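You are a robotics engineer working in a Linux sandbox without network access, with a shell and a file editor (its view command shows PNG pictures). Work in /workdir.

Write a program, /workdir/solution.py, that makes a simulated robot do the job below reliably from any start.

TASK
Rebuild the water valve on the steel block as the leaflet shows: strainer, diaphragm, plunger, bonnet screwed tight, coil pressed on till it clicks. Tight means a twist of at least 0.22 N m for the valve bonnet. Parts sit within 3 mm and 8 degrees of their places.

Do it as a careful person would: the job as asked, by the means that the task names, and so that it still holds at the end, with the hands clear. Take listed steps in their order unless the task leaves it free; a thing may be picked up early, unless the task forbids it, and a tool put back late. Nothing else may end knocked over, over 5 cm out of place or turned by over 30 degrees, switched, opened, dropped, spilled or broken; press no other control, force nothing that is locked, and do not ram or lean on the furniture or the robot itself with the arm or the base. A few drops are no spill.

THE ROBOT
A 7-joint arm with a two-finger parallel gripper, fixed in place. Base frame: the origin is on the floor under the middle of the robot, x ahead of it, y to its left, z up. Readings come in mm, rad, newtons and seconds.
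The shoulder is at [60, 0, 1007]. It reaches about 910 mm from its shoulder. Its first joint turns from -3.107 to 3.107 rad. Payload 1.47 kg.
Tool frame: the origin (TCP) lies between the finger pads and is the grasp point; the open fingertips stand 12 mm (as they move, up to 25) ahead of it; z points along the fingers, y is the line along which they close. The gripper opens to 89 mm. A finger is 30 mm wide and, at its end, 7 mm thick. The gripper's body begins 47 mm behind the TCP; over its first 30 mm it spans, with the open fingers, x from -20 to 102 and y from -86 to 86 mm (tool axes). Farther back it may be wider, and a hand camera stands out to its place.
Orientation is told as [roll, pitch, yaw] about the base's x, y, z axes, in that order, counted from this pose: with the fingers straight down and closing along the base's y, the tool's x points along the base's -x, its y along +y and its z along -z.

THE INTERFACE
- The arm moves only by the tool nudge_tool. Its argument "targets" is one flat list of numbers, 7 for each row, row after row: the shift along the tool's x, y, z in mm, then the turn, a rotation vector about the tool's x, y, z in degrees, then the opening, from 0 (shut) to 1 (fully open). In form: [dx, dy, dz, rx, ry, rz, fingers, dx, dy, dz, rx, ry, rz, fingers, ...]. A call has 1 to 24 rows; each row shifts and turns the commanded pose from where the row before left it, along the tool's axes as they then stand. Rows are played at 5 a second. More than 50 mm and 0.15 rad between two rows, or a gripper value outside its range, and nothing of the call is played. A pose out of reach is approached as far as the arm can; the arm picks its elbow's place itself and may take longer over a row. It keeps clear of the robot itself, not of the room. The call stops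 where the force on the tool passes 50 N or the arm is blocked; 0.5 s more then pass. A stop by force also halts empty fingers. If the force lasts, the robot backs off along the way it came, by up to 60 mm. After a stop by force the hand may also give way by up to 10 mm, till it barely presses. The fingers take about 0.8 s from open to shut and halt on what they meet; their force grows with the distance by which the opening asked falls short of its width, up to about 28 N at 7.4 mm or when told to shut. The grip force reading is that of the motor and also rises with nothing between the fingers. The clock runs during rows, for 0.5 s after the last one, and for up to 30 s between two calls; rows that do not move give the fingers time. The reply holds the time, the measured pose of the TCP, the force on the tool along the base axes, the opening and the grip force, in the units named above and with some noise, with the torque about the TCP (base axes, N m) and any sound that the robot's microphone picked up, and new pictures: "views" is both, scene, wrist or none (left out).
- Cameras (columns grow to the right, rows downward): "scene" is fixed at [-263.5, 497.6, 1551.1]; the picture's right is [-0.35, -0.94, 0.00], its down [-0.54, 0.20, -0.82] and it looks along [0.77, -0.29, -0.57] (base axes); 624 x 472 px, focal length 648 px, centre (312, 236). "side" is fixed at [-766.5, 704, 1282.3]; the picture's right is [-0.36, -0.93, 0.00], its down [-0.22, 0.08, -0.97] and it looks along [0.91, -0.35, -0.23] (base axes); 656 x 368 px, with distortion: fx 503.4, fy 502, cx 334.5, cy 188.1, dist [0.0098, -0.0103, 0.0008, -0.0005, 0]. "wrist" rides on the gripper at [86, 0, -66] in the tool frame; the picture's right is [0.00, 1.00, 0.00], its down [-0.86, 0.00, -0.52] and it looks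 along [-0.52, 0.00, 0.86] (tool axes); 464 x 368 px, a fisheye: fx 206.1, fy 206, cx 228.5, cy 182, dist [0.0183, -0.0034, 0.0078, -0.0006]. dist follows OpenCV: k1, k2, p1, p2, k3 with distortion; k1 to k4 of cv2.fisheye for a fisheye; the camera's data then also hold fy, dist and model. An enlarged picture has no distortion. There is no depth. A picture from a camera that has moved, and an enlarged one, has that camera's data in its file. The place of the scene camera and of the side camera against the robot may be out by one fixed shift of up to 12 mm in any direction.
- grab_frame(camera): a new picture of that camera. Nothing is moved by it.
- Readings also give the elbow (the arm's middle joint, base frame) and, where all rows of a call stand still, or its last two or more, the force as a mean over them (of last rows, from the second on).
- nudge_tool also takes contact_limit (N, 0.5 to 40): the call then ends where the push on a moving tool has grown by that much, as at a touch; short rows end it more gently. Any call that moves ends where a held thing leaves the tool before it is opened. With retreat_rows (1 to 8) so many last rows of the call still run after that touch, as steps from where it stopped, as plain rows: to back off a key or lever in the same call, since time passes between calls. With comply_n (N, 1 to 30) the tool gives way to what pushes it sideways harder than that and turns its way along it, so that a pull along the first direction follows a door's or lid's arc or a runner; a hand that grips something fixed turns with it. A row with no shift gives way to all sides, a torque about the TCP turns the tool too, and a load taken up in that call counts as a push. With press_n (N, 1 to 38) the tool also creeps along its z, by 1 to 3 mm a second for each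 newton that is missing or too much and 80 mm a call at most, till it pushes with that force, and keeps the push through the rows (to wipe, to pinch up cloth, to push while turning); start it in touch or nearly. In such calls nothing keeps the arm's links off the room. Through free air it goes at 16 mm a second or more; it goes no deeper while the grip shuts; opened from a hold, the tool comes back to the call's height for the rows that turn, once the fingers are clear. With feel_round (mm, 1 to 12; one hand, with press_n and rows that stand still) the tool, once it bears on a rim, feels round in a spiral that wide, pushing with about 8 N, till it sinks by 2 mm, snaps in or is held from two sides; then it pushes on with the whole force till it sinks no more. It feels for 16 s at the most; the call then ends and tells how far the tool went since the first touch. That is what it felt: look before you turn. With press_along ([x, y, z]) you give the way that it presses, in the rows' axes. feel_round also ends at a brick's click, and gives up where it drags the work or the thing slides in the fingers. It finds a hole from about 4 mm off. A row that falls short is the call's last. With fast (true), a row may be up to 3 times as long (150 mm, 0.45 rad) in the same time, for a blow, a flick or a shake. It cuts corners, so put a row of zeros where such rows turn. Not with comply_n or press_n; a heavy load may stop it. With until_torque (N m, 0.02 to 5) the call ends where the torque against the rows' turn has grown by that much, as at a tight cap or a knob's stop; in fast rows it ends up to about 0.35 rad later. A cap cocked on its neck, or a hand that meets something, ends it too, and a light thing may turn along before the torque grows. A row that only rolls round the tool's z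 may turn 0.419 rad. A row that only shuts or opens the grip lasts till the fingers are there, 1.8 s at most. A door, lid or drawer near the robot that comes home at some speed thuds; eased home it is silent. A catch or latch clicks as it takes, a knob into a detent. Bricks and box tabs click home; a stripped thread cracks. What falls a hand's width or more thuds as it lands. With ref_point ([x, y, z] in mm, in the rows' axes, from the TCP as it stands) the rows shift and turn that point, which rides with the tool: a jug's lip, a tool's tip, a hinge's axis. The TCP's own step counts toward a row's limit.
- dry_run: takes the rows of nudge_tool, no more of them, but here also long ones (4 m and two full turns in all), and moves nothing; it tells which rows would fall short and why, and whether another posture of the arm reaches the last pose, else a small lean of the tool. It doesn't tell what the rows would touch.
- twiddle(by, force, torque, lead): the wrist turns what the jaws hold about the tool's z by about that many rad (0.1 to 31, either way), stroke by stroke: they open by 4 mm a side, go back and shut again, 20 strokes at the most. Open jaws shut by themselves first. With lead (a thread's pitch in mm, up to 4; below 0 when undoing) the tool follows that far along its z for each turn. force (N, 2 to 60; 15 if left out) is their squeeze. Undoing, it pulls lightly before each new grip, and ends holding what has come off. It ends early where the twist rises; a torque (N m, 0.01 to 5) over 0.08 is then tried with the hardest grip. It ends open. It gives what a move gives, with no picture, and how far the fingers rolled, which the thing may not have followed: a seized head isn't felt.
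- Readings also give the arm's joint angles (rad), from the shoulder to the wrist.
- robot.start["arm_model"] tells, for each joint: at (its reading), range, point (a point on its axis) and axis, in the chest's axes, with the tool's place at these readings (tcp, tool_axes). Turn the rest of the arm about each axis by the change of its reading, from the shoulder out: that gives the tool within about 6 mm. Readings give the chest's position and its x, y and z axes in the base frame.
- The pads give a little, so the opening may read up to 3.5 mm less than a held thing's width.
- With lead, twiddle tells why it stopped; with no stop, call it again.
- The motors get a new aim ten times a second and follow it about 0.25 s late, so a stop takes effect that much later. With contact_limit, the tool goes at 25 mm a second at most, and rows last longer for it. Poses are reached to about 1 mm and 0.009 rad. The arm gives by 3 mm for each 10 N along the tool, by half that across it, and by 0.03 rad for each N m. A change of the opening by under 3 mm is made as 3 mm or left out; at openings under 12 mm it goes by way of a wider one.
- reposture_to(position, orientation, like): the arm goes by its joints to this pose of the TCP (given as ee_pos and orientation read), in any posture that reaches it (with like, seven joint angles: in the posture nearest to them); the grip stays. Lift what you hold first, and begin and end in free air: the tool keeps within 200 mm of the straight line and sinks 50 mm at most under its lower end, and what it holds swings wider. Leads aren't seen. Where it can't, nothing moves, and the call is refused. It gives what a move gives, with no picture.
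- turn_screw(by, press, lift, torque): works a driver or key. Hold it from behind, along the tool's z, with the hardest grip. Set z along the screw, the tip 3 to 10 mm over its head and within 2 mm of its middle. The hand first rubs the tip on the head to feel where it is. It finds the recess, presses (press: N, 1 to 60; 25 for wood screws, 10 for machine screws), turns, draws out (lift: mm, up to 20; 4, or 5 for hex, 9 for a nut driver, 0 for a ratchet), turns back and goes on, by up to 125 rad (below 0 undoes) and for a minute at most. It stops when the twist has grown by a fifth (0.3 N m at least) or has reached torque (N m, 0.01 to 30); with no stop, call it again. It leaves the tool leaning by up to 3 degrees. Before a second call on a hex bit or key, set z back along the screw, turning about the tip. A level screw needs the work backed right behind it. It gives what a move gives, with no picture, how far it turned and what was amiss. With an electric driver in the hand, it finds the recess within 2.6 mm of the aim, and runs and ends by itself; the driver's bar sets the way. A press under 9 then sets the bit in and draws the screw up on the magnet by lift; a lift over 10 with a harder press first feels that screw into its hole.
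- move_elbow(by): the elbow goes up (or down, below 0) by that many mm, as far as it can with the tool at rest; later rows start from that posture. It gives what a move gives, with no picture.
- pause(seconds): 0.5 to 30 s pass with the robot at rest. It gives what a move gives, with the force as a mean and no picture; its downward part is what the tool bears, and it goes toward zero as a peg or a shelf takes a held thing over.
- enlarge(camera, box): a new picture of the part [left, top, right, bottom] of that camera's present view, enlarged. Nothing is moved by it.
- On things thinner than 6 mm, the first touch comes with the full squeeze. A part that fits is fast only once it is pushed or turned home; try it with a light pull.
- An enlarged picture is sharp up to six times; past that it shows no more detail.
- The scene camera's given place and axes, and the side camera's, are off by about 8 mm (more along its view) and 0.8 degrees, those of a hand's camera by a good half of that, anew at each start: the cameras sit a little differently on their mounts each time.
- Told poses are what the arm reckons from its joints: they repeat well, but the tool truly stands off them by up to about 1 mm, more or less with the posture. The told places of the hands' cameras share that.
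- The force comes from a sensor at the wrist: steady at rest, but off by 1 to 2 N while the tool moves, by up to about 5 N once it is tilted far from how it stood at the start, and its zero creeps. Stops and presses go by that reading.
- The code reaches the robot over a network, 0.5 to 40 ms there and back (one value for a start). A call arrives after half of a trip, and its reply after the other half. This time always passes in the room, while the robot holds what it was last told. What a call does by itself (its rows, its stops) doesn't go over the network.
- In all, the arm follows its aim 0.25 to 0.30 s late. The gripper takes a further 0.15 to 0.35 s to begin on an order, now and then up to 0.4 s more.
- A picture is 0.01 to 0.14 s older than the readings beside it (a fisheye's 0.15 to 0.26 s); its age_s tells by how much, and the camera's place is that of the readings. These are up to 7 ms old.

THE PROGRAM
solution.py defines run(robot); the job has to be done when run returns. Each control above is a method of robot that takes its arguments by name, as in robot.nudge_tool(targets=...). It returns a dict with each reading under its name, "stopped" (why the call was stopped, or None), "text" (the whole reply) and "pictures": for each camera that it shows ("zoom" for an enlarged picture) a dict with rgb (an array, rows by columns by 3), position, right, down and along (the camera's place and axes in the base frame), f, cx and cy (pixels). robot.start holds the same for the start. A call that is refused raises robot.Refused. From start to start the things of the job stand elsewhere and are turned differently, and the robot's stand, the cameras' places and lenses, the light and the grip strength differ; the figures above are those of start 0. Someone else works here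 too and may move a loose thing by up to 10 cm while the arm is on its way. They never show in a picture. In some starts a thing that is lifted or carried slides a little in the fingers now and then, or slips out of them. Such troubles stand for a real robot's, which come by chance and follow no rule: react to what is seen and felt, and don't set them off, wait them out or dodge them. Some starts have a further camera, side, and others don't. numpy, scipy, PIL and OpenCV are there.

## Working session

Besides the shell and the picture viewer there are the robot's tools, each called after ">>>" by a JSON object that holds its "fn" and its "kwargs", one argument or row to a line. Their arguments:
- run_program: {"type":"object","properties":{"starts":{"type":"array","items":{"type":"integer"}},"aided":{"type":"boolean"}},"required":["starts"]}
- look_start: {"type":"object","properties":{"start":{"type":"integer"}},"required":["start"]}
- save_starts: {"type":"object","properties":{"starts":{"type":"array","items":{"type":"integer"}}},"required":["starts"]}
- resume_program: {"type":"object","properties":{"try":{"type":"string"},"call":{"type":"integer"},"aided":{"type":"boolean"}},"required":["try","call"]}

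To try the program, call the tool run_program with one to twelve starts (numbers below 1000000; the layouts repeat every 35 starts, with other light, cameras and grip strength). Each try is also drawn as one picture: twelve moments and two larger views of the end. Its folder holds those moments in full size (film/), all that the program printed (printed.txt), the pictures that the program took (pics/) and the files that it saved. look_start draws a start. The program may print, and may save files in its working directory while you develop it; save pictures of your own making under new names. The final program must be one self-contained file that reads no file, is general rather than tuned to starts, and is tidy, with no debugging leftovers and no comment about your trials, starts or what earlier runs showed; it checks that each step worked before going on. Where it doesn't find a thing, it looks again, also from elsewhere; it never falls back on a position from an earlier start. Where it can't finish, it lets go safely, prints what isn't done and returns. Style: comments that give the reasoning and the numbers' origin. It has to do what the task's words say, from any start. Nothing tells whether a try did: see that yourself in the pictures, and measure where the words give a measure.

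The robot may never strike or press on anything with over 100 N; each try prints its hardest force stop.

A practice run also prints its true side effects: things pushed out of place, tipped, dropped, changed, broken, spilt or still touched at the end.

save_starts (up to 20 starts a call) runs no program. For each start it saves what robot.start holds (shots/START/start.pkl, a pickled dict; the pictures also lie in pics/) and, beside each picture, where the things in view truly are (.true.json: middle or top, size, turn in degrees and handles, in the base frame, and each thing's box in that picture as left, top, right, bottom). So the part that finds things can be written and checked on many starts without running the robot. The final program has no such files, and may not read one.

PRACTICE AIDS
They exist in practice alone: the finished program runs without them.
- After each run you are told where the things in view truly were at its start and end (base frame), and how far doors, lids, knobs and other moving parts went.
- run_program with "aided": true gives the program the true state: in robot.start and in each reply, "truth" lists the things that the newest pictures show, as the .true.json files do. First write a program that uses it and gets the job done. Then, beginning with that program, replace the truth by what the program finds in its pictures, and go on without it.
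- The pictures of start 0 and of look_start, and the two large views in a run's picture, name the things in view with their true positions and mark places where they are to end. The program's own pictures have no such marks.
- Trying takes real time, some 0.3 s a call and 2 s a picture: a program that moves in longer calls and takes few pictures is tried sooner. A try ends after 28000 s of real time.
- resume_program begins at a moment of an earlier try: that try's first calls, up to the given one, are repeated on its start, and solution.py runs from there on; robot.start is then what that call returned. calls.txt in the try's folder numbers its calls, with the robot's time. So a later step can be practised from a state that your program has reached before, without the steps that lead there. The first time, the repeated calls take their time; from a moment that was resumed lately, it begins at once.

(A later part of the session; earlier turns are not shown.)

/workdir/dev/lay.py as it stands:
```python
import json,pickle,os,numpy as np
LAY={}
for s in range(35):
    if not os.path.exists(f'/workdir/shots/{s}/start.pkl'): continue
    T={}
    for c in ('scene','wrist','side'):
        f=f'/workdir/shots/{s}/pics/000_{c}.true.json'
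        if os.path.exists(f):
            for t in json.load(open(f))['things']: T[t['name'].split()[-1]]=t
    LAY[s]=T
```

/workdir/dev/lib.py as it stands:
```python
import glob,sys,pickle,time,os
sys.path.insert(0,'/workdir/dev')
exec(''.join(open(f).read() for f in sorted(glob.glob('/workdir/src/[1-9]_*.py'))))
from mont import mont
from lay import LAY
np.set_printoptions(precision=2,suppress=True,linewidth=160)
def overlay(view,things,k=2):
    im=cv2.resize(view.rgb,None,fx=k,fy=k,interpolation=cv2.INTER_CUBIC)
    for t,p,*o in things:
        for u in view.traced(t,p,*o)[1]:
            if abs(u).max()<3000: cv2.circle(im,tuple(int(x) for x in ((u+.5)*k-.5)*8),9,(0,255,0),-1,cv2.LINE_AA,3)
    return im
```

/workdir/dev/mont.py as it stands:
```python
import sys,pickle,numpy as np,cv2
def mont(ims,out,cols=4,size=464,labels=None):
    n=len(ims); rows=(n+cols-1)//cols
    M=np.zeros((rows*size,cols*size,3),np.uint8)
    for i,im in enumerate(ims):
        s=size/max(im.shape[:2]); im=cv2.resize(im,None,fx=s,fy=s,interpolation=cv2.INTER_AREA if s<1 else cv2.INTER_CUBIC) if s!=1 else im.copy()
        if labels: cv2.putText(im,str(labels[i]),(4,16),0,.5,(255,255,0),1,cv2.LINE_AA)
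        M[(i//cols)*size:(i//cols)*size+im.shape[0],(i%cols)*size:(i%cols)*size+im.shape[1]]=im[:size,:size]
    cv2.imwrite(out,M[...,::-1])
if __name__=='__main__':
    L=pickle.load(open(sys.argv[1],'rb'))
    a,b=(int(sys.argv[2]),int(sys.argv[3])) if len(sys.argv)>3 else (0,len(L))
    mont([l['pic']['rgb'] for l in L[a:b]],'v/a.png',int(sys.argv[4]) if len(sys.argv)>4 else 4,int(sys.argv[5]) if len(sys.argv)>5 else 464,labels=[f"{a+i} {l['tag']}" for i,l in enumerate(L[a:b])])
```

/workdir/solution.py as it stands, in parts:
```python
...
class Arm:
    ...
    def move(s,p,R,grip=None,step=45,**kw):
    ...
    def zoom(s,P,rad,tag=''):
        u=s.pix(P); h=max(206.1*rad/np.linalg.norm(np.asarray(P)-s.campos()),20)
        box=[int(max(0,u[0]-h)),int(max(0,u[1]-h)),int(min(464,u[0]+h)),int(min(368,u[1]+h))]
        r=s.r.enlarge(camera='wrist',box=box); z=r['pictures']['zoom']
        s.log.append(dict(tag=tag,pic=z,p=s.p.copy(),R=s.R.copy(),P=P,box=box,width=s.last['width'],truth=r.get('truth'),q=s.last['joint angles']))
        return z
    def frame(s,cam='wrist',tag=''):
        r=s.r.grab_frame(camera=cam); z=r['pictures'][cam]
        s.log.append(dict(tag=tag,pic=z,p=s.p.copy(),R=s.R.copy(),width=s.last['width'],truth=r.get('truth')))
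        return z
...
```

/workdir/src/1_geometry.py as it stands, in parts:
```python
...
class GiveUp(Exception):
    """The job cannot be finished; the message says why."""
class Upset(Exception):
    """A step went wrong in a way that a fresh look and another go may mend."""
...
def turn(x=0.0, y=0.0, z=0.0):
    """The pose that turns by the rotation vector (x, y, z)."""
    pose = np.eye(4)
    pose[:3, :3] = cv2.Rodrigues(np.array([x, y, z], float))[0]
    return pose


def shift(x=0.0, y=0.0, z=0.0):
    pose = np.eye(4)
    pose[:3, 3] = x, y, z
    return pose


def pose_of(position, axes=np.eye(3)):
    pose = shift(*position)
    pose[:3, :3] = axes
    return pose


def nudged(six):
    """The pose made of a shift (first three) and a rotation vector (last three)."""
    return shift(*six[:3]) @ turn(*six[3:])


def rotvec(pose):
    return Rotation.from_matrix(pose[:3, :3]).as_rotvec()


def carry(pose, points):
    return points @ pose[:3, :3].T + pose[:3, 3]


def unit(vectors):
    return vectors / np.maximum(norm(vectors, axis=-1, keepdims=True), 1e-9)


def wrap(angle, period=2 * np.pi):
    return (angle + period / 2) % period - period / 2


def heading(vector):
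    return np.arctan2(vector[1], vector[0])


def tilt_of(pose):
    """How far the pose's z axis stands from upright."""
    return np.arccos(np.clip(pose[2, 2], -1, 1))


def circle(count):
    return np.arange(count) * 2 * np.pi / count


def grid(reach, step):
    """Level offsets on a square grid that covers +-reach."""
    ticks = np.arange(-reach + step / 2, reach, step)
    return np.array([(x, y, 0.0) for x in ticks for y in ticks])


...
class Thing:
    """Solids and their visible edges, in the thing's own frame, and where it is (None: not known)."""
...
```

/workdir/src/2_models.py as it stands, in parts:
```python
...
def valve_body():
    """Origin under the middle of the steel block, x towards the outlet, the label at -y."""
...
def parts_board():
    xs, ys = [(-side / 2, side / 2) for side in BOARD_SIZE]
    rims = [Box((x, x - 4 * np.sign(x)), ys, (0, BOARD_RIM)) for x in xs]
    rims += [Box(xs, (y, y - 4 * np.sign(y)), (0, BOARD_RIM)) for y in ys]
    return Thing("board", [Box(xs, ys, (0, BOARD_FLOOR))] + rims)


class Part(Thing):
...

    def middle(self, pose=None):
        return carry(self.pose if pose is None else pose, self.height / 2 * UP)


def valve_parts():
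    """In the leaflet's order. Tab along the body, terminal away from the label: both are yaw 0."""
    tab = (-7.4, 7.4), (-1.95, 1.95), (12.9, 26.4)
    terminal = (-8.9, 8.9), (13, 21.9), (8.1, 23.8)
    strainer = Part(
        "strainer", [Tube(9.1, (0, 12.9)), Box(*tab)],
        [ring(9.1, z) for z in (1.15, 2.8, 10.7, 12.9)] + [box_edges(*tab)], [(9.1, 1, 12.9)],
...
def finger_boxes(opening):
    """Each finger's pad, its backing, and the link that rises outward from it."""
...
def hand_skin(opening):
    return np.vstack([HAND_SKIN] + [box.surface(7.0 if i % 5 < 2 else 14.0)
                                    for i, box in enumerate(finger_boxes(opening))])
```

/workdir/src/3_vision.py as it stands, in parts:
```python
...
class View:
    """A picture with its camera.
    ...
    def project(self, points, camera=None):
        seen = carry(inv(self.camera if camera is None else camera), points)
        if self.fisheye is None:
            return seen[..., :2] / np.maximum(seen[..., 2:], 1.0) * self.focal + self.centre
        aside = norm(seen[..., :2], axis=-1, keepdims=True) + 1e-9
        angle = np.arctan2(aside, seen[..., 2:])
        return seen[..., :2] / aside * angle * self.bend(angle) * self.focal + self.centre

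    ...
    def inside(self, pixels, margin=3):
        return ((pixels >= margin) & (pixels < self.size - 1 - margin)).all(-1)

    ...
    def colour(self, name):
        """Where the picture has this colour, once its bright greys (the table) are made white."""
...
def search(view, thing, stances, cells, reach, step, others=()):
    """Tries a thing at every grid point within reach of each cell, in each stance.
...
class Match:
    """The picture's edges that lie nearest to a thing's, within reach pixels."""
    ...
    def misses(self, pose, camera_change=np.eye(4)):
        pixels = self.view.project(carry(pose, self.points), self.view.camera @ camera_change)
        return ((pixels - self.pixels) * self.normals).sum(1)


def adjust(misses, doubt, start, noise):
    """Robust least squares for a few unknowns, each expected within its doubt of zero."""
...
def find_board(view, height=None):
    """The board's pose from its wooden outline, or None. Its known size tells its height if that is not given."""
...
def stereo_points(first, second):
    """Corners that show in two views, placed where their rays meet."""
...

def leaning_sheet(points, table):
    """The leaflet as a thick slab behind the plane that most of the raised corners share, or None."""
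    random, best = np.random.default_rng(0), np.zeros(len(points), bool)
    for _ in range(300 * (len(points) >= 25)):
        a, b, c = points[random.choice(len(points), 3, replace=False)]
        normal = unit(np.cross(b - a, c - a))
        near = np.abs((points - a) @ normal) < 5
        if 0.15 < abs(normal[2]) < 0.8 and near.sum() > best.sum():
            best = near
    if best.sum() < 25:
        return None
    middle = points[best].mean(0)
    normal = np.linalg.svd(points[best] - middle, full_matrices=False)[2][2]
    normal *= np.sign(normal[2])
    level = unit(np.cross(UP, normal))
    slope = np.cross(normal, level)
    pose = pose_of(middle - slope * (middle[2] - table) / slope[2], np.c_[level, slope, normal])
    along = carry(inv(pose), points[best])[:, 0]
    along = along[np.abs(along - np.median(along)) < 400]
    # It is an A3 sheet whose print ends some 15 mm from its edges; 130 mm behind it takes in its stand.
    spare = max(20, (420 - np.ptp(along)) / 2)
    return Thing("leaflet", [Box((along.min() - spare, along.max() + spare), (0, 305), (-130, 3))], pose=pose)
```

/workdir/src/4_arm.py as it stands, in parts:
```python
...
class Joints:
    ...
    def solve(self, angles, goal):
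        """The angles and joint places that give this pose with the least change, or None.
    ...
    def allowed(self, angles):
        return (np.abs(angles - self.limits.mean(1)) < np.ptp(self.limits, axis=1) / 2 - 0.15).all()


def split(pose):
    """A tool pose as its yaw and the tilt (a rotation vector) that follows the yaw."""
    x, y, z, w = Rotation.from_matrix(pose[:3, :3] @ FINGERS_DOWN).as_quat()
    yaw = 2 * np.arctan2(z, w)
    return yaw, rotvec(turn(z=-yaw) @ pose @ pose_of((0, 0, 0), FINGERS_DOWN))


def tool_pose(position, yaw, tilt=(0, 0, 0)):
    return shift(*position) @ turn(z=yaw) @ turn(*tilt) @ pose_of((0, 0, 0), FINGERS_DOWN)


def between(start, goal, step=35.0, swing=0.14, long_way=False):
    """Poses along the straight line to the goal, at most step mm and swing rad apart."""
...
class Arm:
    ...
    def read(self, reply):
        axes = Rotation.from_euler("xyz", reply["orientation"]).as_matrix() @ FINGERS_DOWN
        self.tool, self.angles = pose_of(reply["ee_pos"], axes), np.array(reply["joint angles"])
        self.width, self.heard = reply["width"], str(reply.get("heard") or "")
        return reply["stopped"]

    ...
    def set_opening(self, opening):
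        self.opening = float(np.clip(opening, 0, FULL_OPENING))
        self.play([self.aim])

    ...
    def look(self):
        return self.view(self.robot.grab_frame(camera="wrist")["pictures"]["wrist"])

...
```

```bash
cd /workdir/src; cat > 5_bench.py <<'E'
# ---------------------------------------------------------------- the bench

OVERVIEW = 335.0  # TCP over the table at which the fingertips clear a standing A3 leaflet
SURE = 0.55  # share of its edges that must show for a thing to count as seen


def lean_out(shoulder, point, angle):
    """The turn that points a downward tool away from the robot by angle: it gains reach."""
    return turn(*np.cross(unit((point - shoulder) * (1, 1, 0)), UP) * angle)


class Bench:
    """What stands where, how it is found, and how the hand gets about without touching it."""

    def __init__(self, robot):
        self.robot, self.arm = robot, Arm(robot)
        self.body, self.board, self.parts = valve_body(), parts_board(), valve_parts()
        self.table = self.leaflet = self.clutter = self.last_survey = None
        self.fitted = []  # the parts that sit in the valve
        self.held, self.in_hand = None, None  # the part in the fingers, and its pose in the tool's frame

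    # Getting about

    def things(self, *but):
        everything = [self.body, self.board, self.leaflet, *self.parts]
        return [thing for thing in everything if thing and thing.pose is not None and thing not in but]

    def distance(self, points, *but):
        """From each point to the nearest thing; what is held does not count."""
        gaps = [points[..., 2] - self.table] + [thing.distance(points) for thing in self.things(self.held, *but)]
        if self.clutter is not None:
            gaps.append(self.clutter.query(points, distance_upper_bound=150)[0] - 25)
        return np.min(gaps, axis=0)

    def clearance(self, poses, opening, *but, load=np.zeros((0, 3))):
        """The hand's least distance from everything at each pose, with a load given in the tool's frame."""
        skin = np.vstack([hand_skin(opening), load])
        return self.distance(np.array([carry(pose, skin) for pose in poses]), *but).min(1)

    def links_clear(self, places):
        """Forearm and wrist are 70 mm thick at most, counted from the line through their joints."""
        forearm = places[3] + np.linspace(0, 1, 8)[:, None] * (places[5] - places[3])
        return self.distance(forearm).min() > 70 and self.distance(places[6:]).min() > 50

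    def reachable(self, pose, angles=None):
        """The joint angles at a pose if the arm can hold it, whichever way the wrist rolls there."""
        solved = self.arm.joints.solve(self.arm.angles if angles is None else angles, pose)
        if solved is None:
            return None
        angles = np.r_[solved[0][:6], wrap(solved[0][6])]
        return angles if self.arm.joints.allowed(angles) and self.links_clear(solved[1]) else None

    def drawn_in(self, pose):
        """The pose, brought nearer to the robot as far as it must be to be reached."""
        inward = unit((self.arm.joints.shoulder - pose[:3, 3]) * (1, 1, 0))
        for mm in range(0, 200, 15):
            if self.arm.joints.solve(self.arm.angles, shift(*inward * mm) @ pose):
                return shift(*inward * (mm + 10 * (mm > 0))) @ pose
        return pose

    def passable(self, poses):
        angles, joints = self.arm.angles, self.arm.joints
        free = False  # the arm may start close to a joint's end, but must not go back there
        for pose in poses:
            solved = joints.solve(angles, pose)
            if solved is None or not self.links_clear(solved[1]) or free and not joints.allowed(solved[0]):
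                return False
            angles, free = solved[0], joints.allowed(solved[0])
        return free

    def route(self, goal):
        """The legs of the lowest clear way to the goal, or None."""
        start, opening = self.arm.aim, self.arm.width
        load = carry(self.in_hand, self.held.skin) if self.held else np.zeros((0, 3))
        here, there = self.clearance([start, goal], opening, load=load)
        if there < 2 or self.reachable(goal) is None:
            return None
        margin, top = min(15, here - 1, there - 1), max(start[2, 3], goal[2, 3])
        for height in None, top, top + 30, top + 70, top + 130, self.table + OVERVIEW:
            stops = [start, start, goal, goal]
            if height is not None:
                stops[1:3] = [self.drawn_in(shift(z=max(height - pose[2, 3], 0)) @ pose) for pose in (start, goal)]
            for long_way in False, True:
                legs = [between(stops[i], stops[i + 1], long_way=long_way and i == 1) for i in range(3)
                        if i == 1 or not np.allclose(stops[i], stops[i + 1])]
                fine = [between(stops[i], stops[i + 1], 12, 0.1, long_way and i == 1) for i in range(3)]
                if self.passable(sum(legs, [])):
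                    if self.clearance(sum(fine, []), opening, load=load).min() > margin:
                        return legs
                    break
        return None

    def travel(self, goal):
        """Goes to the goal. Returns False, unmoved, if there is no clear way."""
        legs = self.route(goal)
        for leg in legs or []:
            self.arm.move(leg)
        return legs is not None

    def viewpoint(self, point, distance, roll, lean=0.0):
        """A tool pose that shows the point clear of the fingers. roll is about the last joint's angle."""
        shoulder = self.arm.joints.shoulder
        pose = lean_out(shoulder, point, lean) @ tool_pose((0, 0, 0), heading(point - shoulder) - np.pi - roll)
        # The picture is free from 20 degrees behind the tool's z to the fingers at 40: aim at the middle.
        seen = CAMERA_AT + distance * np.array([-np.sin(10 * DEG), 0, np.cos(10 * DEG)])
        return self.drawn_in(shift(*point - carry(pose, seen)) @ pose)

    def rolls(self):
        """Rolls of the wrist to look with: the present one first, then ever more different ones."""
        now = np.clip(self.arm.angles[6], -2.5, 2.5)
        return [now] + sorted(np.linspace(-2.4, 2.4, 5), key=lambda roll: abs(abs(roll - now) - 1.8))

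    # Finding the board, the block and the leaflet

    def locate_board(self):
        """From the start's pictures, else from a sweep of the hand round the robot."""
        arm, pictures = self.arm, self.robot.start["pictures"]
        views = [View(pictures[name]) for name in ("wrist", "scene", "side") if name in pictures]
        shoulder = arm.joints.shoulder
        first = heading(arm.tool[:3, 3] - shoulder)
        height = max(arm.tool[2, 3], shoulder[2]) + 90
        for swing in 0, 0.5, 1.0, 0.4, -0.2, -0.7, -1.2, None:
            for view in views:
                self.board.pose = find_board(view)
                if self.board.pose is not None and norm(self.board.pose[:3, 3] - shoulder) < 1000:
                    self.table = self.board.pose[2, 3]
                    return
            if swing is not None:
                arm.move(between(arm.aim, shift(z=height - arm.aim[2, 3]) @ arm.aim))
                place = np.r_[carry(turn(z=first + swing), np.array([420, 0, 0]))[:2] + shoulder[:2], height]
                roll = np.clip(arm.angles[6], -1.8, 1.8)
                arm.move(between(arm.aim, tool_pose(place, first + swing - np.pi - roll)))
                views = [arm.look(), View(self.robot.grab_frame(camera="scene")["pictures"]["scene"])]
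        raise GiveUp("the parts board is nowhere to be seen")

    def overview(self, point):
        """Two stereo pairs, facing opposite ways, from high over the point."""
        arm, pairs = self.arm, []
        rise = self.table + OVERVIEW - arm.aim[2, 3]
        if rise > 0 and self.leaflet is None:
            arm.move(between(arm.aim, self.drawn_in(shift(z=rise) @ arm.aim)))
        for roll in sorted((-np.pi / 2, np.pi / 2), key=lambda r: abs(r - arm.angles[6])):
            pose = self.viewpoint(np.r_[point[:2], self.table], 400, roll)
            if self.travel(self.drawn_in(shift(z=self.table + OVERVIEW - pose[2, 3]) @ pose)):
                first = arm.look()
                inward = unit((arm.joints.shoulder - arm.aim[:3, 3]) * (1, 1, 0))
                arm.move(between(arm.aim, shift(*35 * inward) @ arm.aim))
                pairs.append((first, arm.look()))
        return pairs

    def map_obstacles(self, pairs):
        """Whatever stands taller than the valve's own things is to be kept clear of."""
        points = np.vstack([np.zeros((0, 3))] + [stereo_points(*pair) for pair in pairs])
        points = points[(points[:, 2] > self.table + 20) & (points[:, 2] < self.table + OVERVIEW - 60)]
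        for thing in self.body, self.board:
            if thing.pose is not None:
                points = points[(thing.distance(points) > 25) & (norm((points - thing.pose[:3, 3])[:, :2], axis=1) > 90)]
        self.leaflet = leaning_sheet(points, self.table)
        points = points[points[:, 2] > self.table + 75]
        if self.leaflet:
            points = points[self.leaflet.distance(points) > 15]
        if len(points):  # a lone point is a mismatch
            points = points[cKDTree(points).query_ball_point(points, 25, return_length=True) > 4]
        self.clutter = cKDTree(points) if len(points) else None

    def find_body(self, views):
        """Searches the table for the steel block. Returns whether it was found."""
        stances, found = [turn(z=yaw) for yaw in circle(48)], []
        for view in views:
            cells = np.r_[view.eye[:2], self.table] + grid(490, 140)
            cells = cells[view.inside(view.project(cells), 20) & (norm(cells - self.arm.joints.shoulder, axis=1) < 950)]
            for _, guess in search(view, self.body, stances, cells, 70, 7)[:3]:
                for flip in 0, np.pi:  # the block alone looks the same both ways round
                    found.append(fit([view], self.body, guess @ turn(z=flip), [8, 8, 12, .01, .01, .08], 8))
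        for guess, _ in sorted(found, key=lambda entry: -entry[1])[:4]:
            height = self.arm.tool[2, 3] + 66 - guess[2, 3]
            self.body.pose = None
            if self.travel(self.viewpoint(guess[:3, 3], height, self.rolls()[0])):
                view = self.arm.zoom(guess[:3, 3], 130)
                pose, share = max((self.refit_body(view, guess @ turn(z=flip)) for flip in (0, np.pi)),
                                  key=lambda entry: entry[1])
                if share > SURE:
                    self.body.pose = shift(*pose[:3, 3]) @ turn(z=heading(pose[:3, 0]))
                    return True
        return False

    def refit_body(self, view, guess):
        """The body's pose in one view, from a guess that may be some 20 mm out."""
        stances = [pose_of((0, 0, dz), guess[:3, :3]) @ turn(z=yaw) for dz in (-12, 0, 12) for yaw in (-.04, 0, .04)]
        others = self.things(self.body, self.board)
        for _, guess in search(view, self.body, stances, [guess[:3, 3]], 27, 3, others):
            return fit([view], self.body, guess, [8, 8, 8, .012, .012, .05], 4, others)
        return guess, 0.0

    def calibrate(self):
        """Finds how the camera really sits on the hand: the block must be in one place from all sides.

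        Rolling the wrist shows the camera's place across the tool, leaning it the place along it.
        """
        arm, body, matches = self.arm, self.body, []
        middle = carry(body.pose, np.array([-10, 0, 40]))
        side = np.sign(arm.angles[6]) or 1
        for roll, lean, distance in ((2.3, 0, 210), (1.5, 28, 170), (0.5, 0, 160), (-0.5, 28, 170),
                                     (-1.4, 14, 200), (-2.3, 0, 165)):
            if self.travel(self.viewpoint(middle, distance, side * roll, lean * DEG)):
                view = arm.zoom(middle, 80)
                pose, share = self.refit_body(view, body.pose)
                if share > SURE:
                    matches.append(Match(view, body, pose, 1.5))
        if len(matches) < 4:
            raise Upset("too few good views of the block")
        values = adjust(lambda v: np.concatenate([m.misses(body.pose @ nudged(v[:6]), nudged(v[6:])) for m in matches]),
                        np.array([20, 20, 20, 1e-4, 1e-4, .05, 8, 8, 8, .015, .015, .015]), np.zeros(12), 40)
        for noise in 10, 3, 2:
            values = adjust(lambda v: np.concatenate([m.misses(body.pose @ nudged(v[:6]), nudged(v[6:])) for m in matches]),
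                        np.array([20, 20, 20, 1e-4, 1e-4, .05, 8, 8, 8, .015, .015, .015]), values, noise)
        body.pose = body.pose @ nudged(values[:6])
        arm.mend[:] = arm.mend @ nudged(values[6:])
        self.table = self.board.pose[2, 3] = body.pose[2, 3]

    def get_bearings(self):
        self.arm.set_opening(FULL_OPENING)
        self.locate_board()
        pairs = []
        for offset in (0, 0), (0, 200), (150, 0), (0, -200), (-150, 0):
            fresh = self.overview(self.board.pose[:2, 3] + offset)
            pairs += fresh
            for first, _ in fresh:  # seen from straight above, the board tells the table's height better
                pose = find_board(first)
                if pose is not None and norm(pose[:2, 3] - self.board.pose[:2, 3]) < 150:
                    self.board.pose, self.table = pose, pose[2, 3]
            self.map_obstacles(pairs)
            if self.find_body([first for first, _ in fresh]):
                try:
                    self.calibrate()
                except Upset as trouble:
                    print(f"{trouble}; looking again")
                    continue
                self.map_obstacles(pairs)
                return
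        raise GiveUp("the valve on its steel block is nowhere to be seen")


E
cd /workdir; cat > dev/tail.py <<'E'

# ================= debugging tail (never part of the final program)
import pickle as _pk, time as _tm, traceback as _tb
np.set_printoptions(precision=2,suppress=True,linewidth=170)
_LOG=[]; _T={}; _t0=_tm.time()
def _truth(r):
    for t in r.get('truth') or []: _T[t['name'].split()[-1]]=t
class _Spy:
    def __init__(s,r): s._r=r; s.start=r.start; s.Refused=r.Refused; s.t=0; _truth(r.start)
    def __getattr__(s,n):
        f=getattr(s._r,n)
        def g(**k):
            r=f(**k); _truth(r); s.t=r.get('t',s.t)
            if r.get('stopped'): print(f'      [{s.t:.0f}] {n} stopped: {r["stopped"][:70]} F={r.get("wrist_force")} T={r.get("ft_torque")}')
            if r.get('heard'): print(f'      [{s.t:.0f}] HEARD {r["heard"]}')
            for kk in r:
                if 'short' in kk: print('      ',kk,r[kk])
            return r
        return g
_view=Arm.view
def _v(self,pic):
    v=_view(self,pic); v.idx=len(_LOG)
    _LOG.append(dict(pic=pic,tool=self.tool.copy(),width=self.width,mend=self.mend.copy(),truth=dict(_T),q=self.angles.copy(),tag='',fits=[])); return v
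Arm.view=_v
_fit=fit
def fit(views,thing,guess,doubt,reach,others=(),about=None):
    pose,share=_fit(views,thing,guess,doubt,reach,others,about)
    i=getattr(views[-1],'idx',None)
    if i is not None: _LOG[i]['fits'].append(dict(name=thing.name,guess=guess,pose=pose,share=share,doubt=doubt,reach=reach,about=about,others=[(o.name,o.pose.copy()) for o in others]))
    return pose,share
_move=Arm.move
def _m(self,poses):
    q=self.angles
    for p in poses:
        s=self.joints.solve(q,p); q=q if s is None else s[0]
    _move(self,poses); gap=inv(poses[-1])@self.tool
    if abs(q-self.angles).max()>.25 or norm(gap[:3,3])>1.5 or norm(rotvec(gap))>.012: print('      move: gap',gap[:3,3],rotvec(gap)/DEG,'q',self.angles,'dq',self.angles-q)
Arm.move=_m
def _wrapm(cls,name,fmt=None):
    f=getattr(cls,name)
    def g(self,*a,**k):
        t=_tm.process_time(); r=f(self,*a,**k)
        print(f'  [{self.robot.t:.0f}s pic {len(_LOG)} cpu {_tm.process_time()-t:.1f}] {name}',*[x.name for x in a if hasattr(x,'name')],fmt(self,r,*a) if fmt else '')
        return r
    setattr(cls,name,g)
def _ps(p): return 'None' if p is None else f'{p[:3,3]} y{heading(p[:3,0])/DEG:.1f} t{tilt_of(p)/DEG:.1f}'
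def _tr(n):
    t=_T.get(n); return '' if not t else f'TRUE {t["centre"]} y{t.get("yaw")} t{t.get("tilt")}'
_wrapm(Bench,'locate_board',lambda s,r:_ps(s.board.pose)+_tr('board'))
_wrapm(Bench,'map_obstacles',lambda s,r,*a:(f'{_ps(s.leaflet.pose@shift((s.leaflet.solids[0].low[0]+s.leaflet.solids[0].high[0])/2))} w{(s.leaflet.solids[0].high-s.leaflet.solids[0].low)[0]:.0f}' if s.leaflet else 'NO LEAFLET')+f' clutter {0 if s.clutter is None else s.clutter.n} '+_tr('leaflet'))
_wrapm(Bench,'find_body',lambda s,r,*a:_ps(s.body.pose)+_tr('body'))
_wrapm(Bench,'calibrate',lambda s,r:_ps(s.body.pose)+f' mend {s.arm.mend[:3,3]} {rotvec(s.arm.mend)/DEG}')
E
cat > dev/exp1.py <<'E'
def run(robot):
    robot=_Spy(robot)
    try:
        b=Bench(robot); b.get_bearings()
        for k in range(2):
            P=b.board.pose[:3,3]
            print(b.travel(b.viewpoint(P,280,b.rolls()[k]))); v=b.arm.zoom(P,175); _LOG[-1]['tag']='survey'; print(_ps(find_board(v,b.table)))
            for n in 'strainer diaphragm plunger bonnet coil'.split():
                b.arm.zoom(np.array(_T[n]['centre']),45); _LOG[-1]['tag']=n
        for l in _LOG: l['table']=b.table; l['board']=b.board.pose; l['body']=b.body.pose
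    except Exception: _tb.print_exc(file=__import__('sys').stdout)
    finally: _pk.dump(_LOG,open('log.pkl','wb')); print('real',_tm.time()-_t0)
E
cat src/[1-9]_*.py dev/tail.py dev/exp1.py > solution.py
```

```text
(no output)
```

>>> {"fn": "run_program", "kwargs": {
  "starts": [3,30],
  "aided": true
}}

```text
start 3: the program ran to its end; ended at 56 s after 39 calls; force stops 0; side effects: none; picture: runs/017_start3/film.png
truly, at the start (base frame, mm): water valve body middle [721.0, 209.0, 778.0], turned 137.0 degrees; inlet strainer middle [539.0, 317.0, 759.0], turned 1.0 degrees; valve diaphragm middle [491.0, 273.0, 768.0], turned -25.0 degrees; valve plunger middle [418.0, 237.0, 772.0], turned 79.0 degrees; valve bonnet middle [511.0, 193.0, 781.0], turned -13.0 degrees; solenoid coil middle [430.0, 189.0, 772.0], turned -27.0 degrees; valve parts board middle [488.0, 226.0, 757.0], turned 171.0 degrees
truly, at the end (base frame, mm): water valve body middle [721.0, 209.0, 778.0], turned 137.0 degrees; inlet strainer middle [539.0, 317.0, 759.0], turned 1.0 degrees; valve diaphragm middle [491.0, 273.0, 768.0], turned -25.0 degrees; valve plunger middle [418.0, 237.0, 772.0], turned 79.0 degrees; valve bonnet middle [511.0, 193.0, 781.0], turned -13.0 degrees; solenoid coil middle [430.0, 189.0, 772.0], turned -27.0 degrees; valve parts board middle [488.0, 226.0, 757.0], turned 171.0 degrees; water valve leaflet middle [693.0, -10.0, 883.0], turned 179.0 degrees
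  [1s pic 0 cpu 0.1] locate_board [485.49 221.85 745.27] y170.4 t0.0TRUE [488.0, 226.0, 757.0] y171.0 t0
  [14s pic 4 cpu 0.0] map_obstacles [621.91  92.38 741.99] y177.1 t59.9 w420 clutter 0 TRUE [693.0, -10.0, 883.0] y179.0 t0
  [32s pic 5 cpu 15.6] find_body [724.69 204.51 752.34] y137.0 t0.0TRUE [721.0, 209.0, 778.0] y137.0 t0
  [49s pic 11 cpu 1.2] calibrate [720.66 207.92 750.16] y137.2 t0.0 mend [1.84 3.16 3.03] [ 0.12  0.3  -0.23]
  [49s pic 11 cpu 0.0] map_obstacles [626.14  87.05 750.16] y177.6 t59.6 w420 clutter 0 TRUE [693.0, -10.0, 883.0] y179.0 t0
True
[488.93 225.92 750.16] y170.4 t0.0
True
[488.41 223.92 750.16] y170.8 t0.0
real 63.14710783958435

start 30: the program ran to its end; ended at 57 s after 39 calls; force stops 0; side effects: none; picture: runs/017_start30/film.png
truly, at the start (base frame, mm): water valve body middle [713.0, 294.0, 778.0], turned -179.0 degrees; inlet strainer middle [563.0, 246.0, 771.0], turned -179.0 degrees; valve diaphragm middle [501.0, 245.0, 768.0], turned -179.0 degrees; valve plunger middle [533.0, 249.0, 772.0], turned -8.0 degrees; valve bonnet middle [547.0, 184.0, 786.0], turned -179.0 degrees; solenoid coil middle [462.0, 182.0, 772.0], turned -179.0 degrees; valve parts board middle [501.0, 211.0, 757.0], turned -179.0 degrees
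truly, at the end (base frame, mm): water valve body middle [713.0, 294.0, 778.0], turned -179.0 degrees; inlet strainer middle [563.0, 246.0, 771.0], turned -179.0 degrees; valve diaphragm middle [501.0, 245.0, 768.0], turned -179.0 degrees; valve plunger middle [533.0, 249.0, 772.0], turned -8.0 degrees; valve bonnet middle [547.0, 184.0, 786.0], turned -179.0 degrees; solenoid coil middle [462.0, 182.0, 772.0], turned -179.0 degrees; valve parts board middle [501.0, 211.0, 757.0], turned -179.0 degrees; water valve leaflet middle [691.0, 10.0, 883.0], turned 175.0 degrees
  [1s pic 0 cpu 0.1] locate_board [495.61 215.94 756.4 ] y1.3 t0.0TRUE [501.0, 211.0, 757.0] y-179.0 t0
  [14s pic 4 cpu 0.0] map_obstacles [628.32 119.92 740.78] y176.1 t60.0 w420 clutter 0 TRUE [691.0, 10.0, 883.0] y175.0 t0
  [32s pic 5 cpu 16.4] find_body [715.1  291.24 751.75] y-179.6 t0.0TRUE [713.0, 294.0, 778.0] y-179.0 t0
  [50s pic 11 cpu 1.2] calibrate [712.92 294.4  749.86] y-179.8 t0.0 mend [-0.01  6.83  4.52] [0.71 0.02 0.32]
  [50s pic 11 cpu 0.0] map_obstacles [632.87 110.28 749.86] y174.2 t59.4 w420 clutter 0 TRUE [691.0, 10.0, 883.0] y175.0 t0
True
[501.9  212.33 749.86] y0.6 t0.0
True
[501.37 209.38 749.86] y0.7 t0.0
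real 62.04124975204468
```

```bash
cd /workdir; ls src; cat > dev/t1.py <<'E'
exec(open('/workdir/dev/lib.py').read())
def load(run):
    L=pickle.load(open(f'/workdir/runs/{run}/log.pkl','rb')); mend=L[-1]['mend']
    V=[View(l['pic'],mend,Thing('f',finger_boxes(l['width'])+HAND_BOXES[:1],pose=l['tool'])) for l in L]
    return L,V
if __name__=='__main__':
  ims=[]
  for run in sys.argv[1:]:
    L,V=load(run)
    for a,b in ((0,1),(2,3)):
        P=stereo_points(V[a],V[b]); im=cv2.resize(V[a].rgb,None,fx=2,fy=2)
        for p,u in zip(P,V[a].project(P)):
            cv2.circle(im,tuple(int(x) for x in u*2),2,(255,0,0) if p[2]>770 else (0,255,0) if p[2]>730 else (0,0,255),-1)
        ims.append(im)
  mont(ims,'/workdir/v/a.png',2,800)
E
python3 dev/t1.py 017_start3 017_start30
```

```text
1_geometry.py
2_models.py
3_vision.py
4_arm.py
5_bench.py
```

View /workdir/v/a.png

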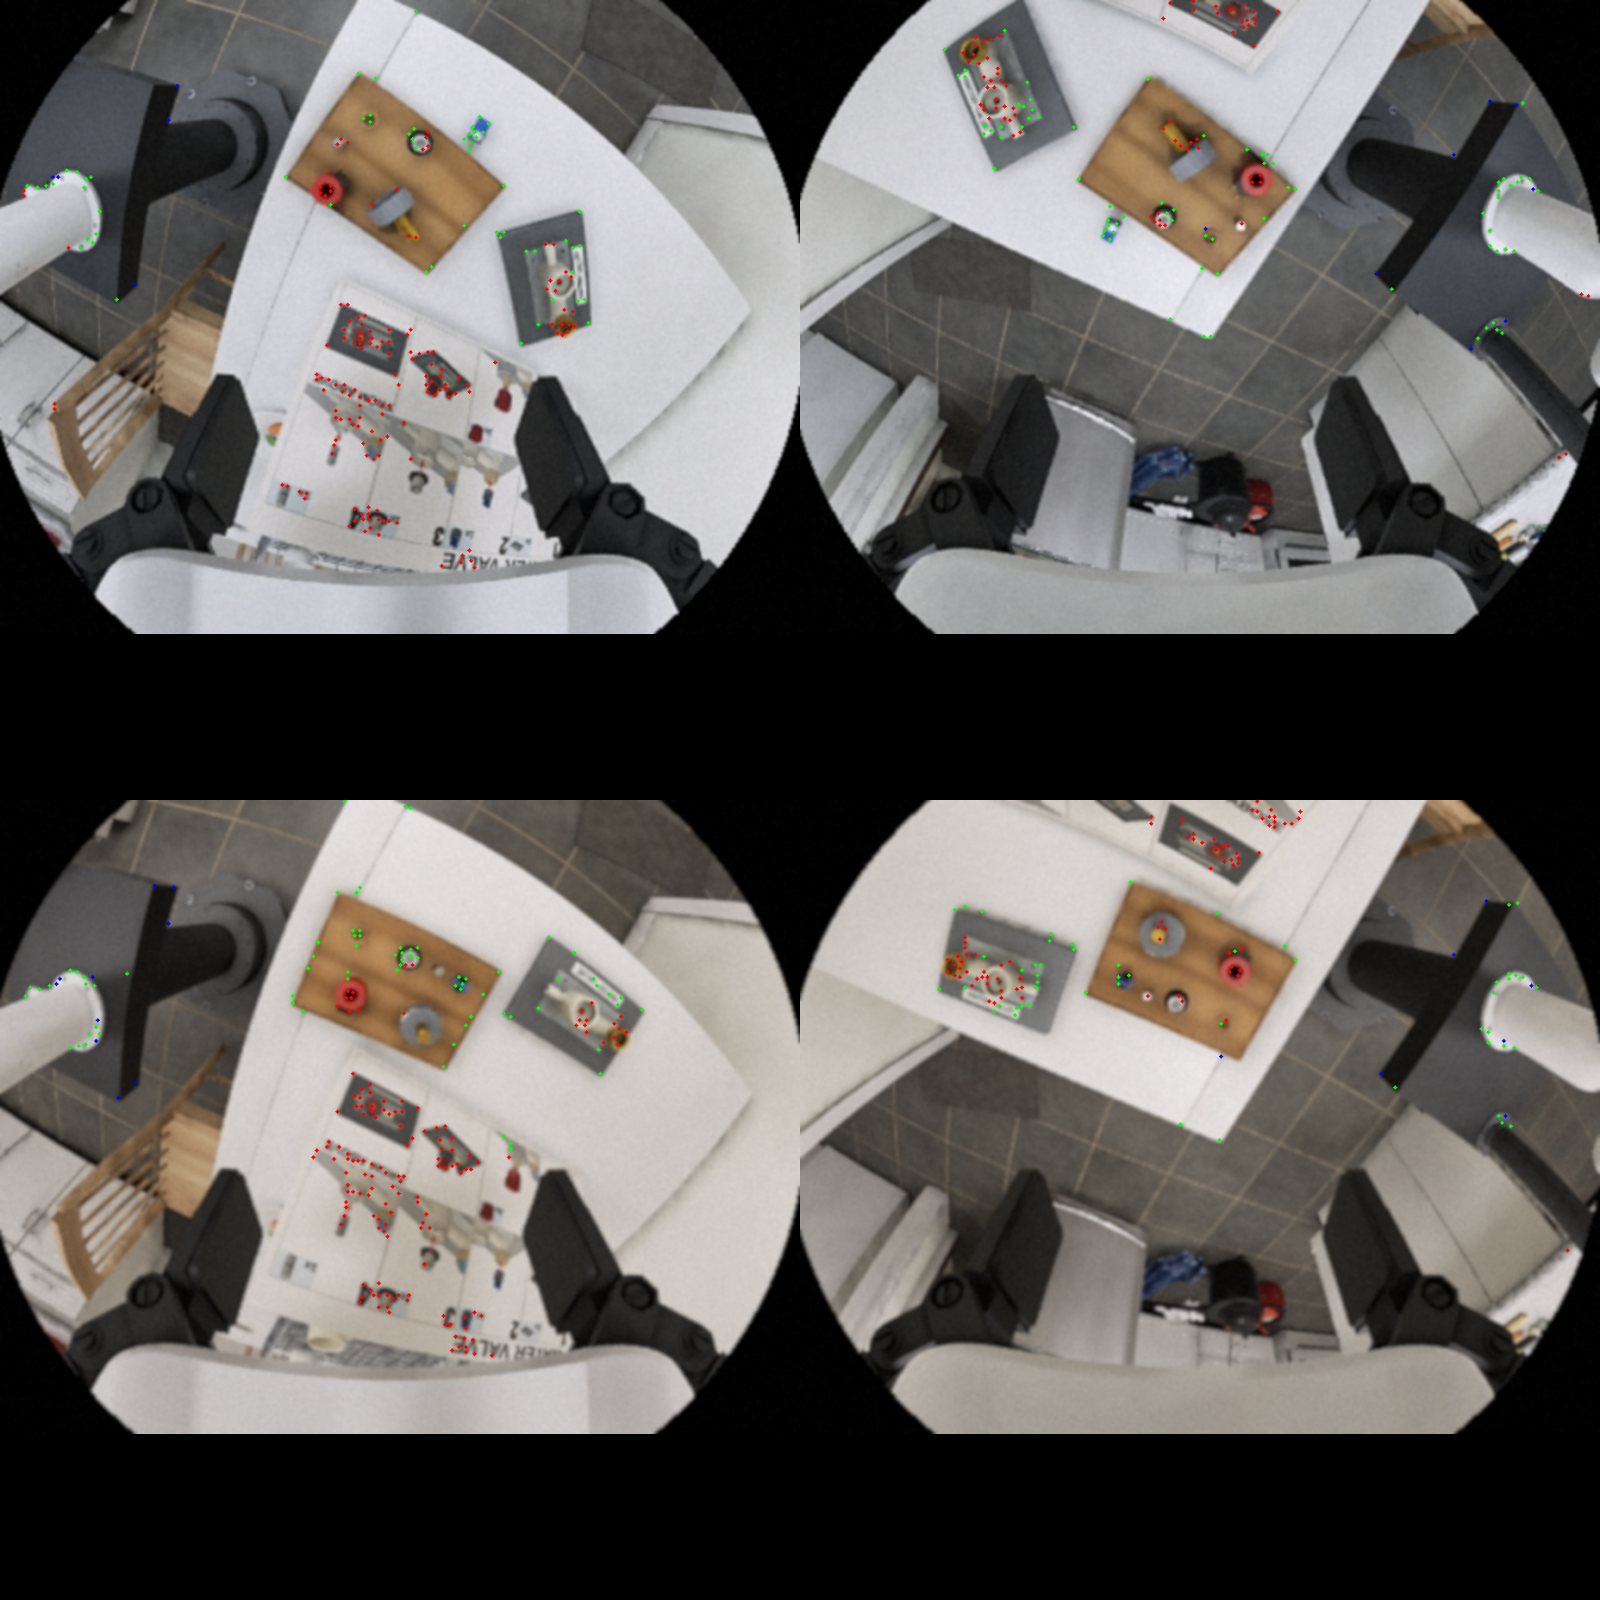

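```bash
cd /workdir; python3 - <<'E'
s=open('src/3_vision.py').read()
a=s.index('    along = carry(inv(pose), points[best])[:, 0]'); b=s.index('    return Thing("leaflet"')
s=s[:a]+'''    along = carry(inv(pose), points[best])[:, 0]
    along = along[np.abs(along - np.median(along)) < 400]
    # It is an A3 sheet whose print ends within 20 mm of its edges. An end close to the camera was
    # seen whole; at a far end the rest of the 420 mm may be hidden. 130 mm behind it take in its stand.
    ends = np.array([along.min(), along.max()])
    seen = np.abs(ends - carry(inv(pose), eye)[0]) < 150
    ends += np.where(seen & ~seen[::-1], 20, max(20, 400 - np.ptp(ends))) * (-1, 1)
    return Thing("leaflet", [Box(ends, (0, 310), (-130, 3))], pose=pose)


'''
s=s.replace('def leaning_sheet(points, table):','def leaning_sheet(points, table, eye):')
open('src/3_vision.py','w').write(s)
s=open('src/5_bench.py').read()
s=s.replace('leaning_sheet(points, self.table)','leaning_sheet(points, self.table, self.board.pose[:3, 3])')
s=s.replace('for yaw in circle(48)], []','for yaw in circle(48)[:24]], []')
open('src/5_bench.py','w').write(s)
s=open('src/2_models.py').read()
s=s.replace('''    def middle(self, pose=None):
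        return carry(self.pose if pose is None else pose, self.height / 2 * UP)
''','''    def middle(self, pose=None):
        return carry(self.pose if pose is None else pose, self.height / 2 * UP)

    def stances(self, tip):
        """The ways to rest on level ground, with the axis tipped by so many degrees, about the origin."""
        lying = 0 < tip < 180
        spins = np.arange(0, self.repeat or 1e-3, (60 if lying else 20) * DEG)
        poses = [turn(z=yaw) @ turn(y=tip * DEG) @ turn(z=spin) for yaw in circle(24 if lying else 1) for spin in spins]
        return [shift(*-self.middle(pose)[:2], -carry(pose, self.skin)[:, 2].min()) @ pose for pose in poses]
''')
open('src/2_models.py','w').write(s)
E
cat > dev/t2.py <<'E'
from t1 import *
def axis_frame(pose):
    a=pose[:3,2]; y=unit(np.cross(UP,a)); return pose_of(pose[:3,3],np.c_[np.cross(y,a),y,a])
ims=[];lab=[]
for run in sys.argv[1:]:
    L,V=load(run); table=L[-1]['table']; board=parts_board(); board.pose=find_board(V[11],table)
    for i,l in enumerate(L):
        if l['tag']!='survey': continue
        v=V[i]; cells=board.pose[:3,3]+grid(175,35); cells=cells[v.inside(v.project(cells))]
        cells[:,2]+=8*(board.solids[0].distance(carry(inv(board.pose),cells+4*UP))<0)
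        shown=[]
        for k,part in enumerate(valve_parts()):
            T=l['truth'][part.name]; c=cells
            if part.colour:
                m=cv2.boxFilter(v.colour(part.colour).astype(np.float32),-1,(45,45),normalize=False); u=np.clip(v.project(cells+12*UP),0,463).astype(int); c=cells[m[u[:,1],u[:,0]]>25]
            for tip in (0,90) if part.name in('strainer','bonnet') else (0,):
                t=time.process_time(); F=search(v,part,part.stances(tip),c,17.5,2.5); out=''
                for sc,g in F[:4]:
                    if tip: p,sh=fit([v],part,g,[.7,3,3,.15,.03,.5],2.5,about=axis_frame(g))
                    else: p,sh=fit([v],part,g,[3,3,.7,.01,.01,.2],2.5)
                    e=norm(part.middle(p)-T['centre']); out+=f' | {sc:.2f} {sh:.2f} e{e:.0f}'
                    if e<6 and tip==T['tilt']:
                        z=V[i+1+k]; p2,s2=fit([z],part,p,[.7,3,3,.15,.03,.5] if tip else [3,3,.7,.01,.01,.2],1.5,about=axis_frame(p) if tip else None); out+=f' Z{s2:.2f} {part.middle(p2)-T["centre"]}'
                        if (part.name) not in [x[0].name for x in shown]: shown.append((part,p)); ims.append(overlay(z,[(part,p2)])); lab.append(f'{s2:.2f}')
                print(f'{run} {i} {part.name[:5]} tip{tip} n{len(c)} {time.process_time()-t:.1f}s',out)
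        ims.append(overlay(v,shown)); lab.append(run)
mont(ims,'/workdir/v/a.png',6,330,lab)
E
cd dev; python3 t2.py 017_start3 017_start30
```

```text
017_start3 11 strai tip0 n2 0.1s  | 0.49 0.32 e14 | 0.10 0.00 e23
017_start3 11 strai tip90 n2 0.4s  | 0.52 0.59 e2 Z0.64 [-0.35 -1.8   0.25] | 0.29 0.28 e14
017_start3 11 diaph tip0 n35 0.2s  | 0.77 0.92 e2 Z0.94 [-0.15 -1.27 -0.05] | 0.60 0.49 e109 | 0.60 0.49 e56 | 0.52 0.33 e2 Z0.92 [-0.14 -1.28 -0.06]
017_start3 11 plung tip0 n96 0.3s  | 0.63 0.42 e80 | 0.63 0.34 e1 Z0.75 [-1.09 -0.2   0.15] | 0.56 0.46 e35 | 0.47 0.40 e4 Z0.14 [ 4.07 -2.62  0.16]
017_start3 11 bonne tip0 n96 0.4s  | 0.43 0.47 e80 | 0.41 0.28 e81 | 0.40 0.26 e81 | 0.35 0.46 e80
017_start3 11 bonne tip90 n96 5.9s  | 0.57 0.54 e3 Z0.38 [-0.72 -1.82  1.42] | 0.56 0.56 e1 Z0.65 [-0.66 -0.81  0.06] | 0.49 0.39 e143 | 0.40 0.39 e173
017_start3 11 coil tip0 n4 0.3s  | 0.63 0.78 e4 Z0.63 [-2.16 -3.01 -0.12] | 0.38 0.30 e11 | 0.23 0.21 e35 | 0.21 0.21 e38
017_start3 17 strai tip0 n1 0.1s  | 0.58 0.39 e12
017_start3 17 strai tip90 n1 0.2s  | 0.48 0.50 e2 Z0.60 [ 0.47 -1.35  0.88]
017_start3 17 diaph tip0 n29 0.2s  | 0.74 0.91 e1 Z0.94 [ 0.71 -0.93 -0.03] | 0.58 0.38 e114 | 0.55 0.39 e3 Z0.21 [-2.25 -1.78 -0.19] | 0.46 0.18 e115
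017_start3 17 plung tip0 n96 0.3s  | 0.55 0.49 e82 | 0.45 0.43 e38 | 0.43 0.33 e139 | 0.42 0.40 e1 Z0.84 [-0.33 -0.36  0.17]
017_start3 17 bonne tip0 n96 0.4s  | 0.42 0.45 e79 | 0.42 0.23 e82 | 0.33 0.21 e117 | 0.33 0.24 e86
017_start3 17 bonne tip90 n96 5.7s  | 0.54 0.63 e1 Z0.74 [ 0.19 -0.62  1.03] | 0.49 0.47 e4 Z0.52 [-1.22 -3.57  0.81] | 0.47 0.38 e199 | 0.41 0.29 e171
017_start3 17 coil tip0 n6 0.4s  | 0.60 0.74 e4 Z0.69 [-1.24 -2.77 -0.1 ] | 0.36 0.37 e6 | 0.32 0.29 e38 | 0.31 0.28 e13
017_start30 11 strai tip0 n3 0.2s  | 0.54 0.57 e1 Z0.65 [-0.59  0.7   0.3 ] | 0.50 0.57 e1 Z0.65 [-0.59  0.71  0.29] | 0.28 0.14 e32
017_start30 11 strai tip90 n3 0.5s  | 0.48 0.19 e32 | 0.41 0.30 e7 | 0.40 0.28 e32
017_start30 11 diaph tip0 n30 0.2s  | 0.79 0.82 e1 Z0.85 [-0.7   0.98 -0.35] | 0.70 0.83 e1 Z0.85 [-0.7   0.98 -0.36] | 0.68 0.38 e73 | 0.67 0.82 e1 Z0.85 [-0.7   0.98 -0.35]
017_start30 11 plung tip0 n96 0.3s  | 0.66 0.61 e33 | 0.61 0.59 e91 | 0.55 0.41 e1 Z0.70 [-0.7   0.33 -0.25] | 0.55 0.31 e35
017_start30 11 bonne tip0 n96 0.4s  | 0.63 0.58 e1 Z0.74 [-1.46  0.46 -0.11] | 0.45 0.46 e78 | 0.45 0.24 e87 | 0.40 0.29 e119
017_start30 11 bonne tip90 n96 5.3s  | 0.50 0.37 e121 | 0.47 0.26 e139 | 0.39 0.50 e125 | 0.39 0.27 e41
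017_start30 11 coil tip0 n8 0.4s  | 0.72 0.76 e3 Z0.74 [-1.17  3.26 -1.32] | 0.44 0.27 e8 | 0.43 0.38 e144 | 0.36 0.32 e145
017_start30 17 strai tip0 n2 0.1s  | 0.50 0.55 e0 Z0.55 [0.14 0.07 0.27] | 0.41 0.41 e1 Z0.42 [0.16 0.23 0.02]
017_start30 17 strai tip90 n2 0.3s  | 0.43 0.26 e5 | 0.40 0.14 e25
017_start30 17 diaph tip0 n31 0.2s  | 0.73 0.85 e1 Z0.82 [ 0.02  0.35 -0.31] | 0.65 0.84 e1 Z0.85 [ 0.03  0.35 -0.29] | 0.63 0.44 e75 | 0.61 0.34 e4 Z0.23 [-1.53  2.36 -0.35]
017_start30 17 plung tip0 n96 0.3s  | 0.64 0.47 e32 | 0.62 0.77 e1 Z0.77 [-0.22 -0.19 -0.12] | 0.57 0.37 e30 | 0.49 0.49 e86
017_start30 17 bonne tip0 n96 0.4s  | 0.64 0.68 e1 Z0.66 [-0.49 -0.24 -0.15] | 0.45 0.27 e84 | 0.44 0.27 e71 | 0.42 0.22 e8
017_start30 17 bonne tip90 n96 5.3s  | 0.51 0.40 e143 | 0.48 0.37 e224 | 0.42 0.25 e129 | 0.41 0.36 e126
017_start30 17 coil tip0 n7 0.4s  | 0.64 0.84 e3 Z0.79 [-0.46  2.88 -0.37] | 0.49 0.37 e138 | 0.46 0.27 e9 | 0.38 0.24 e7
```

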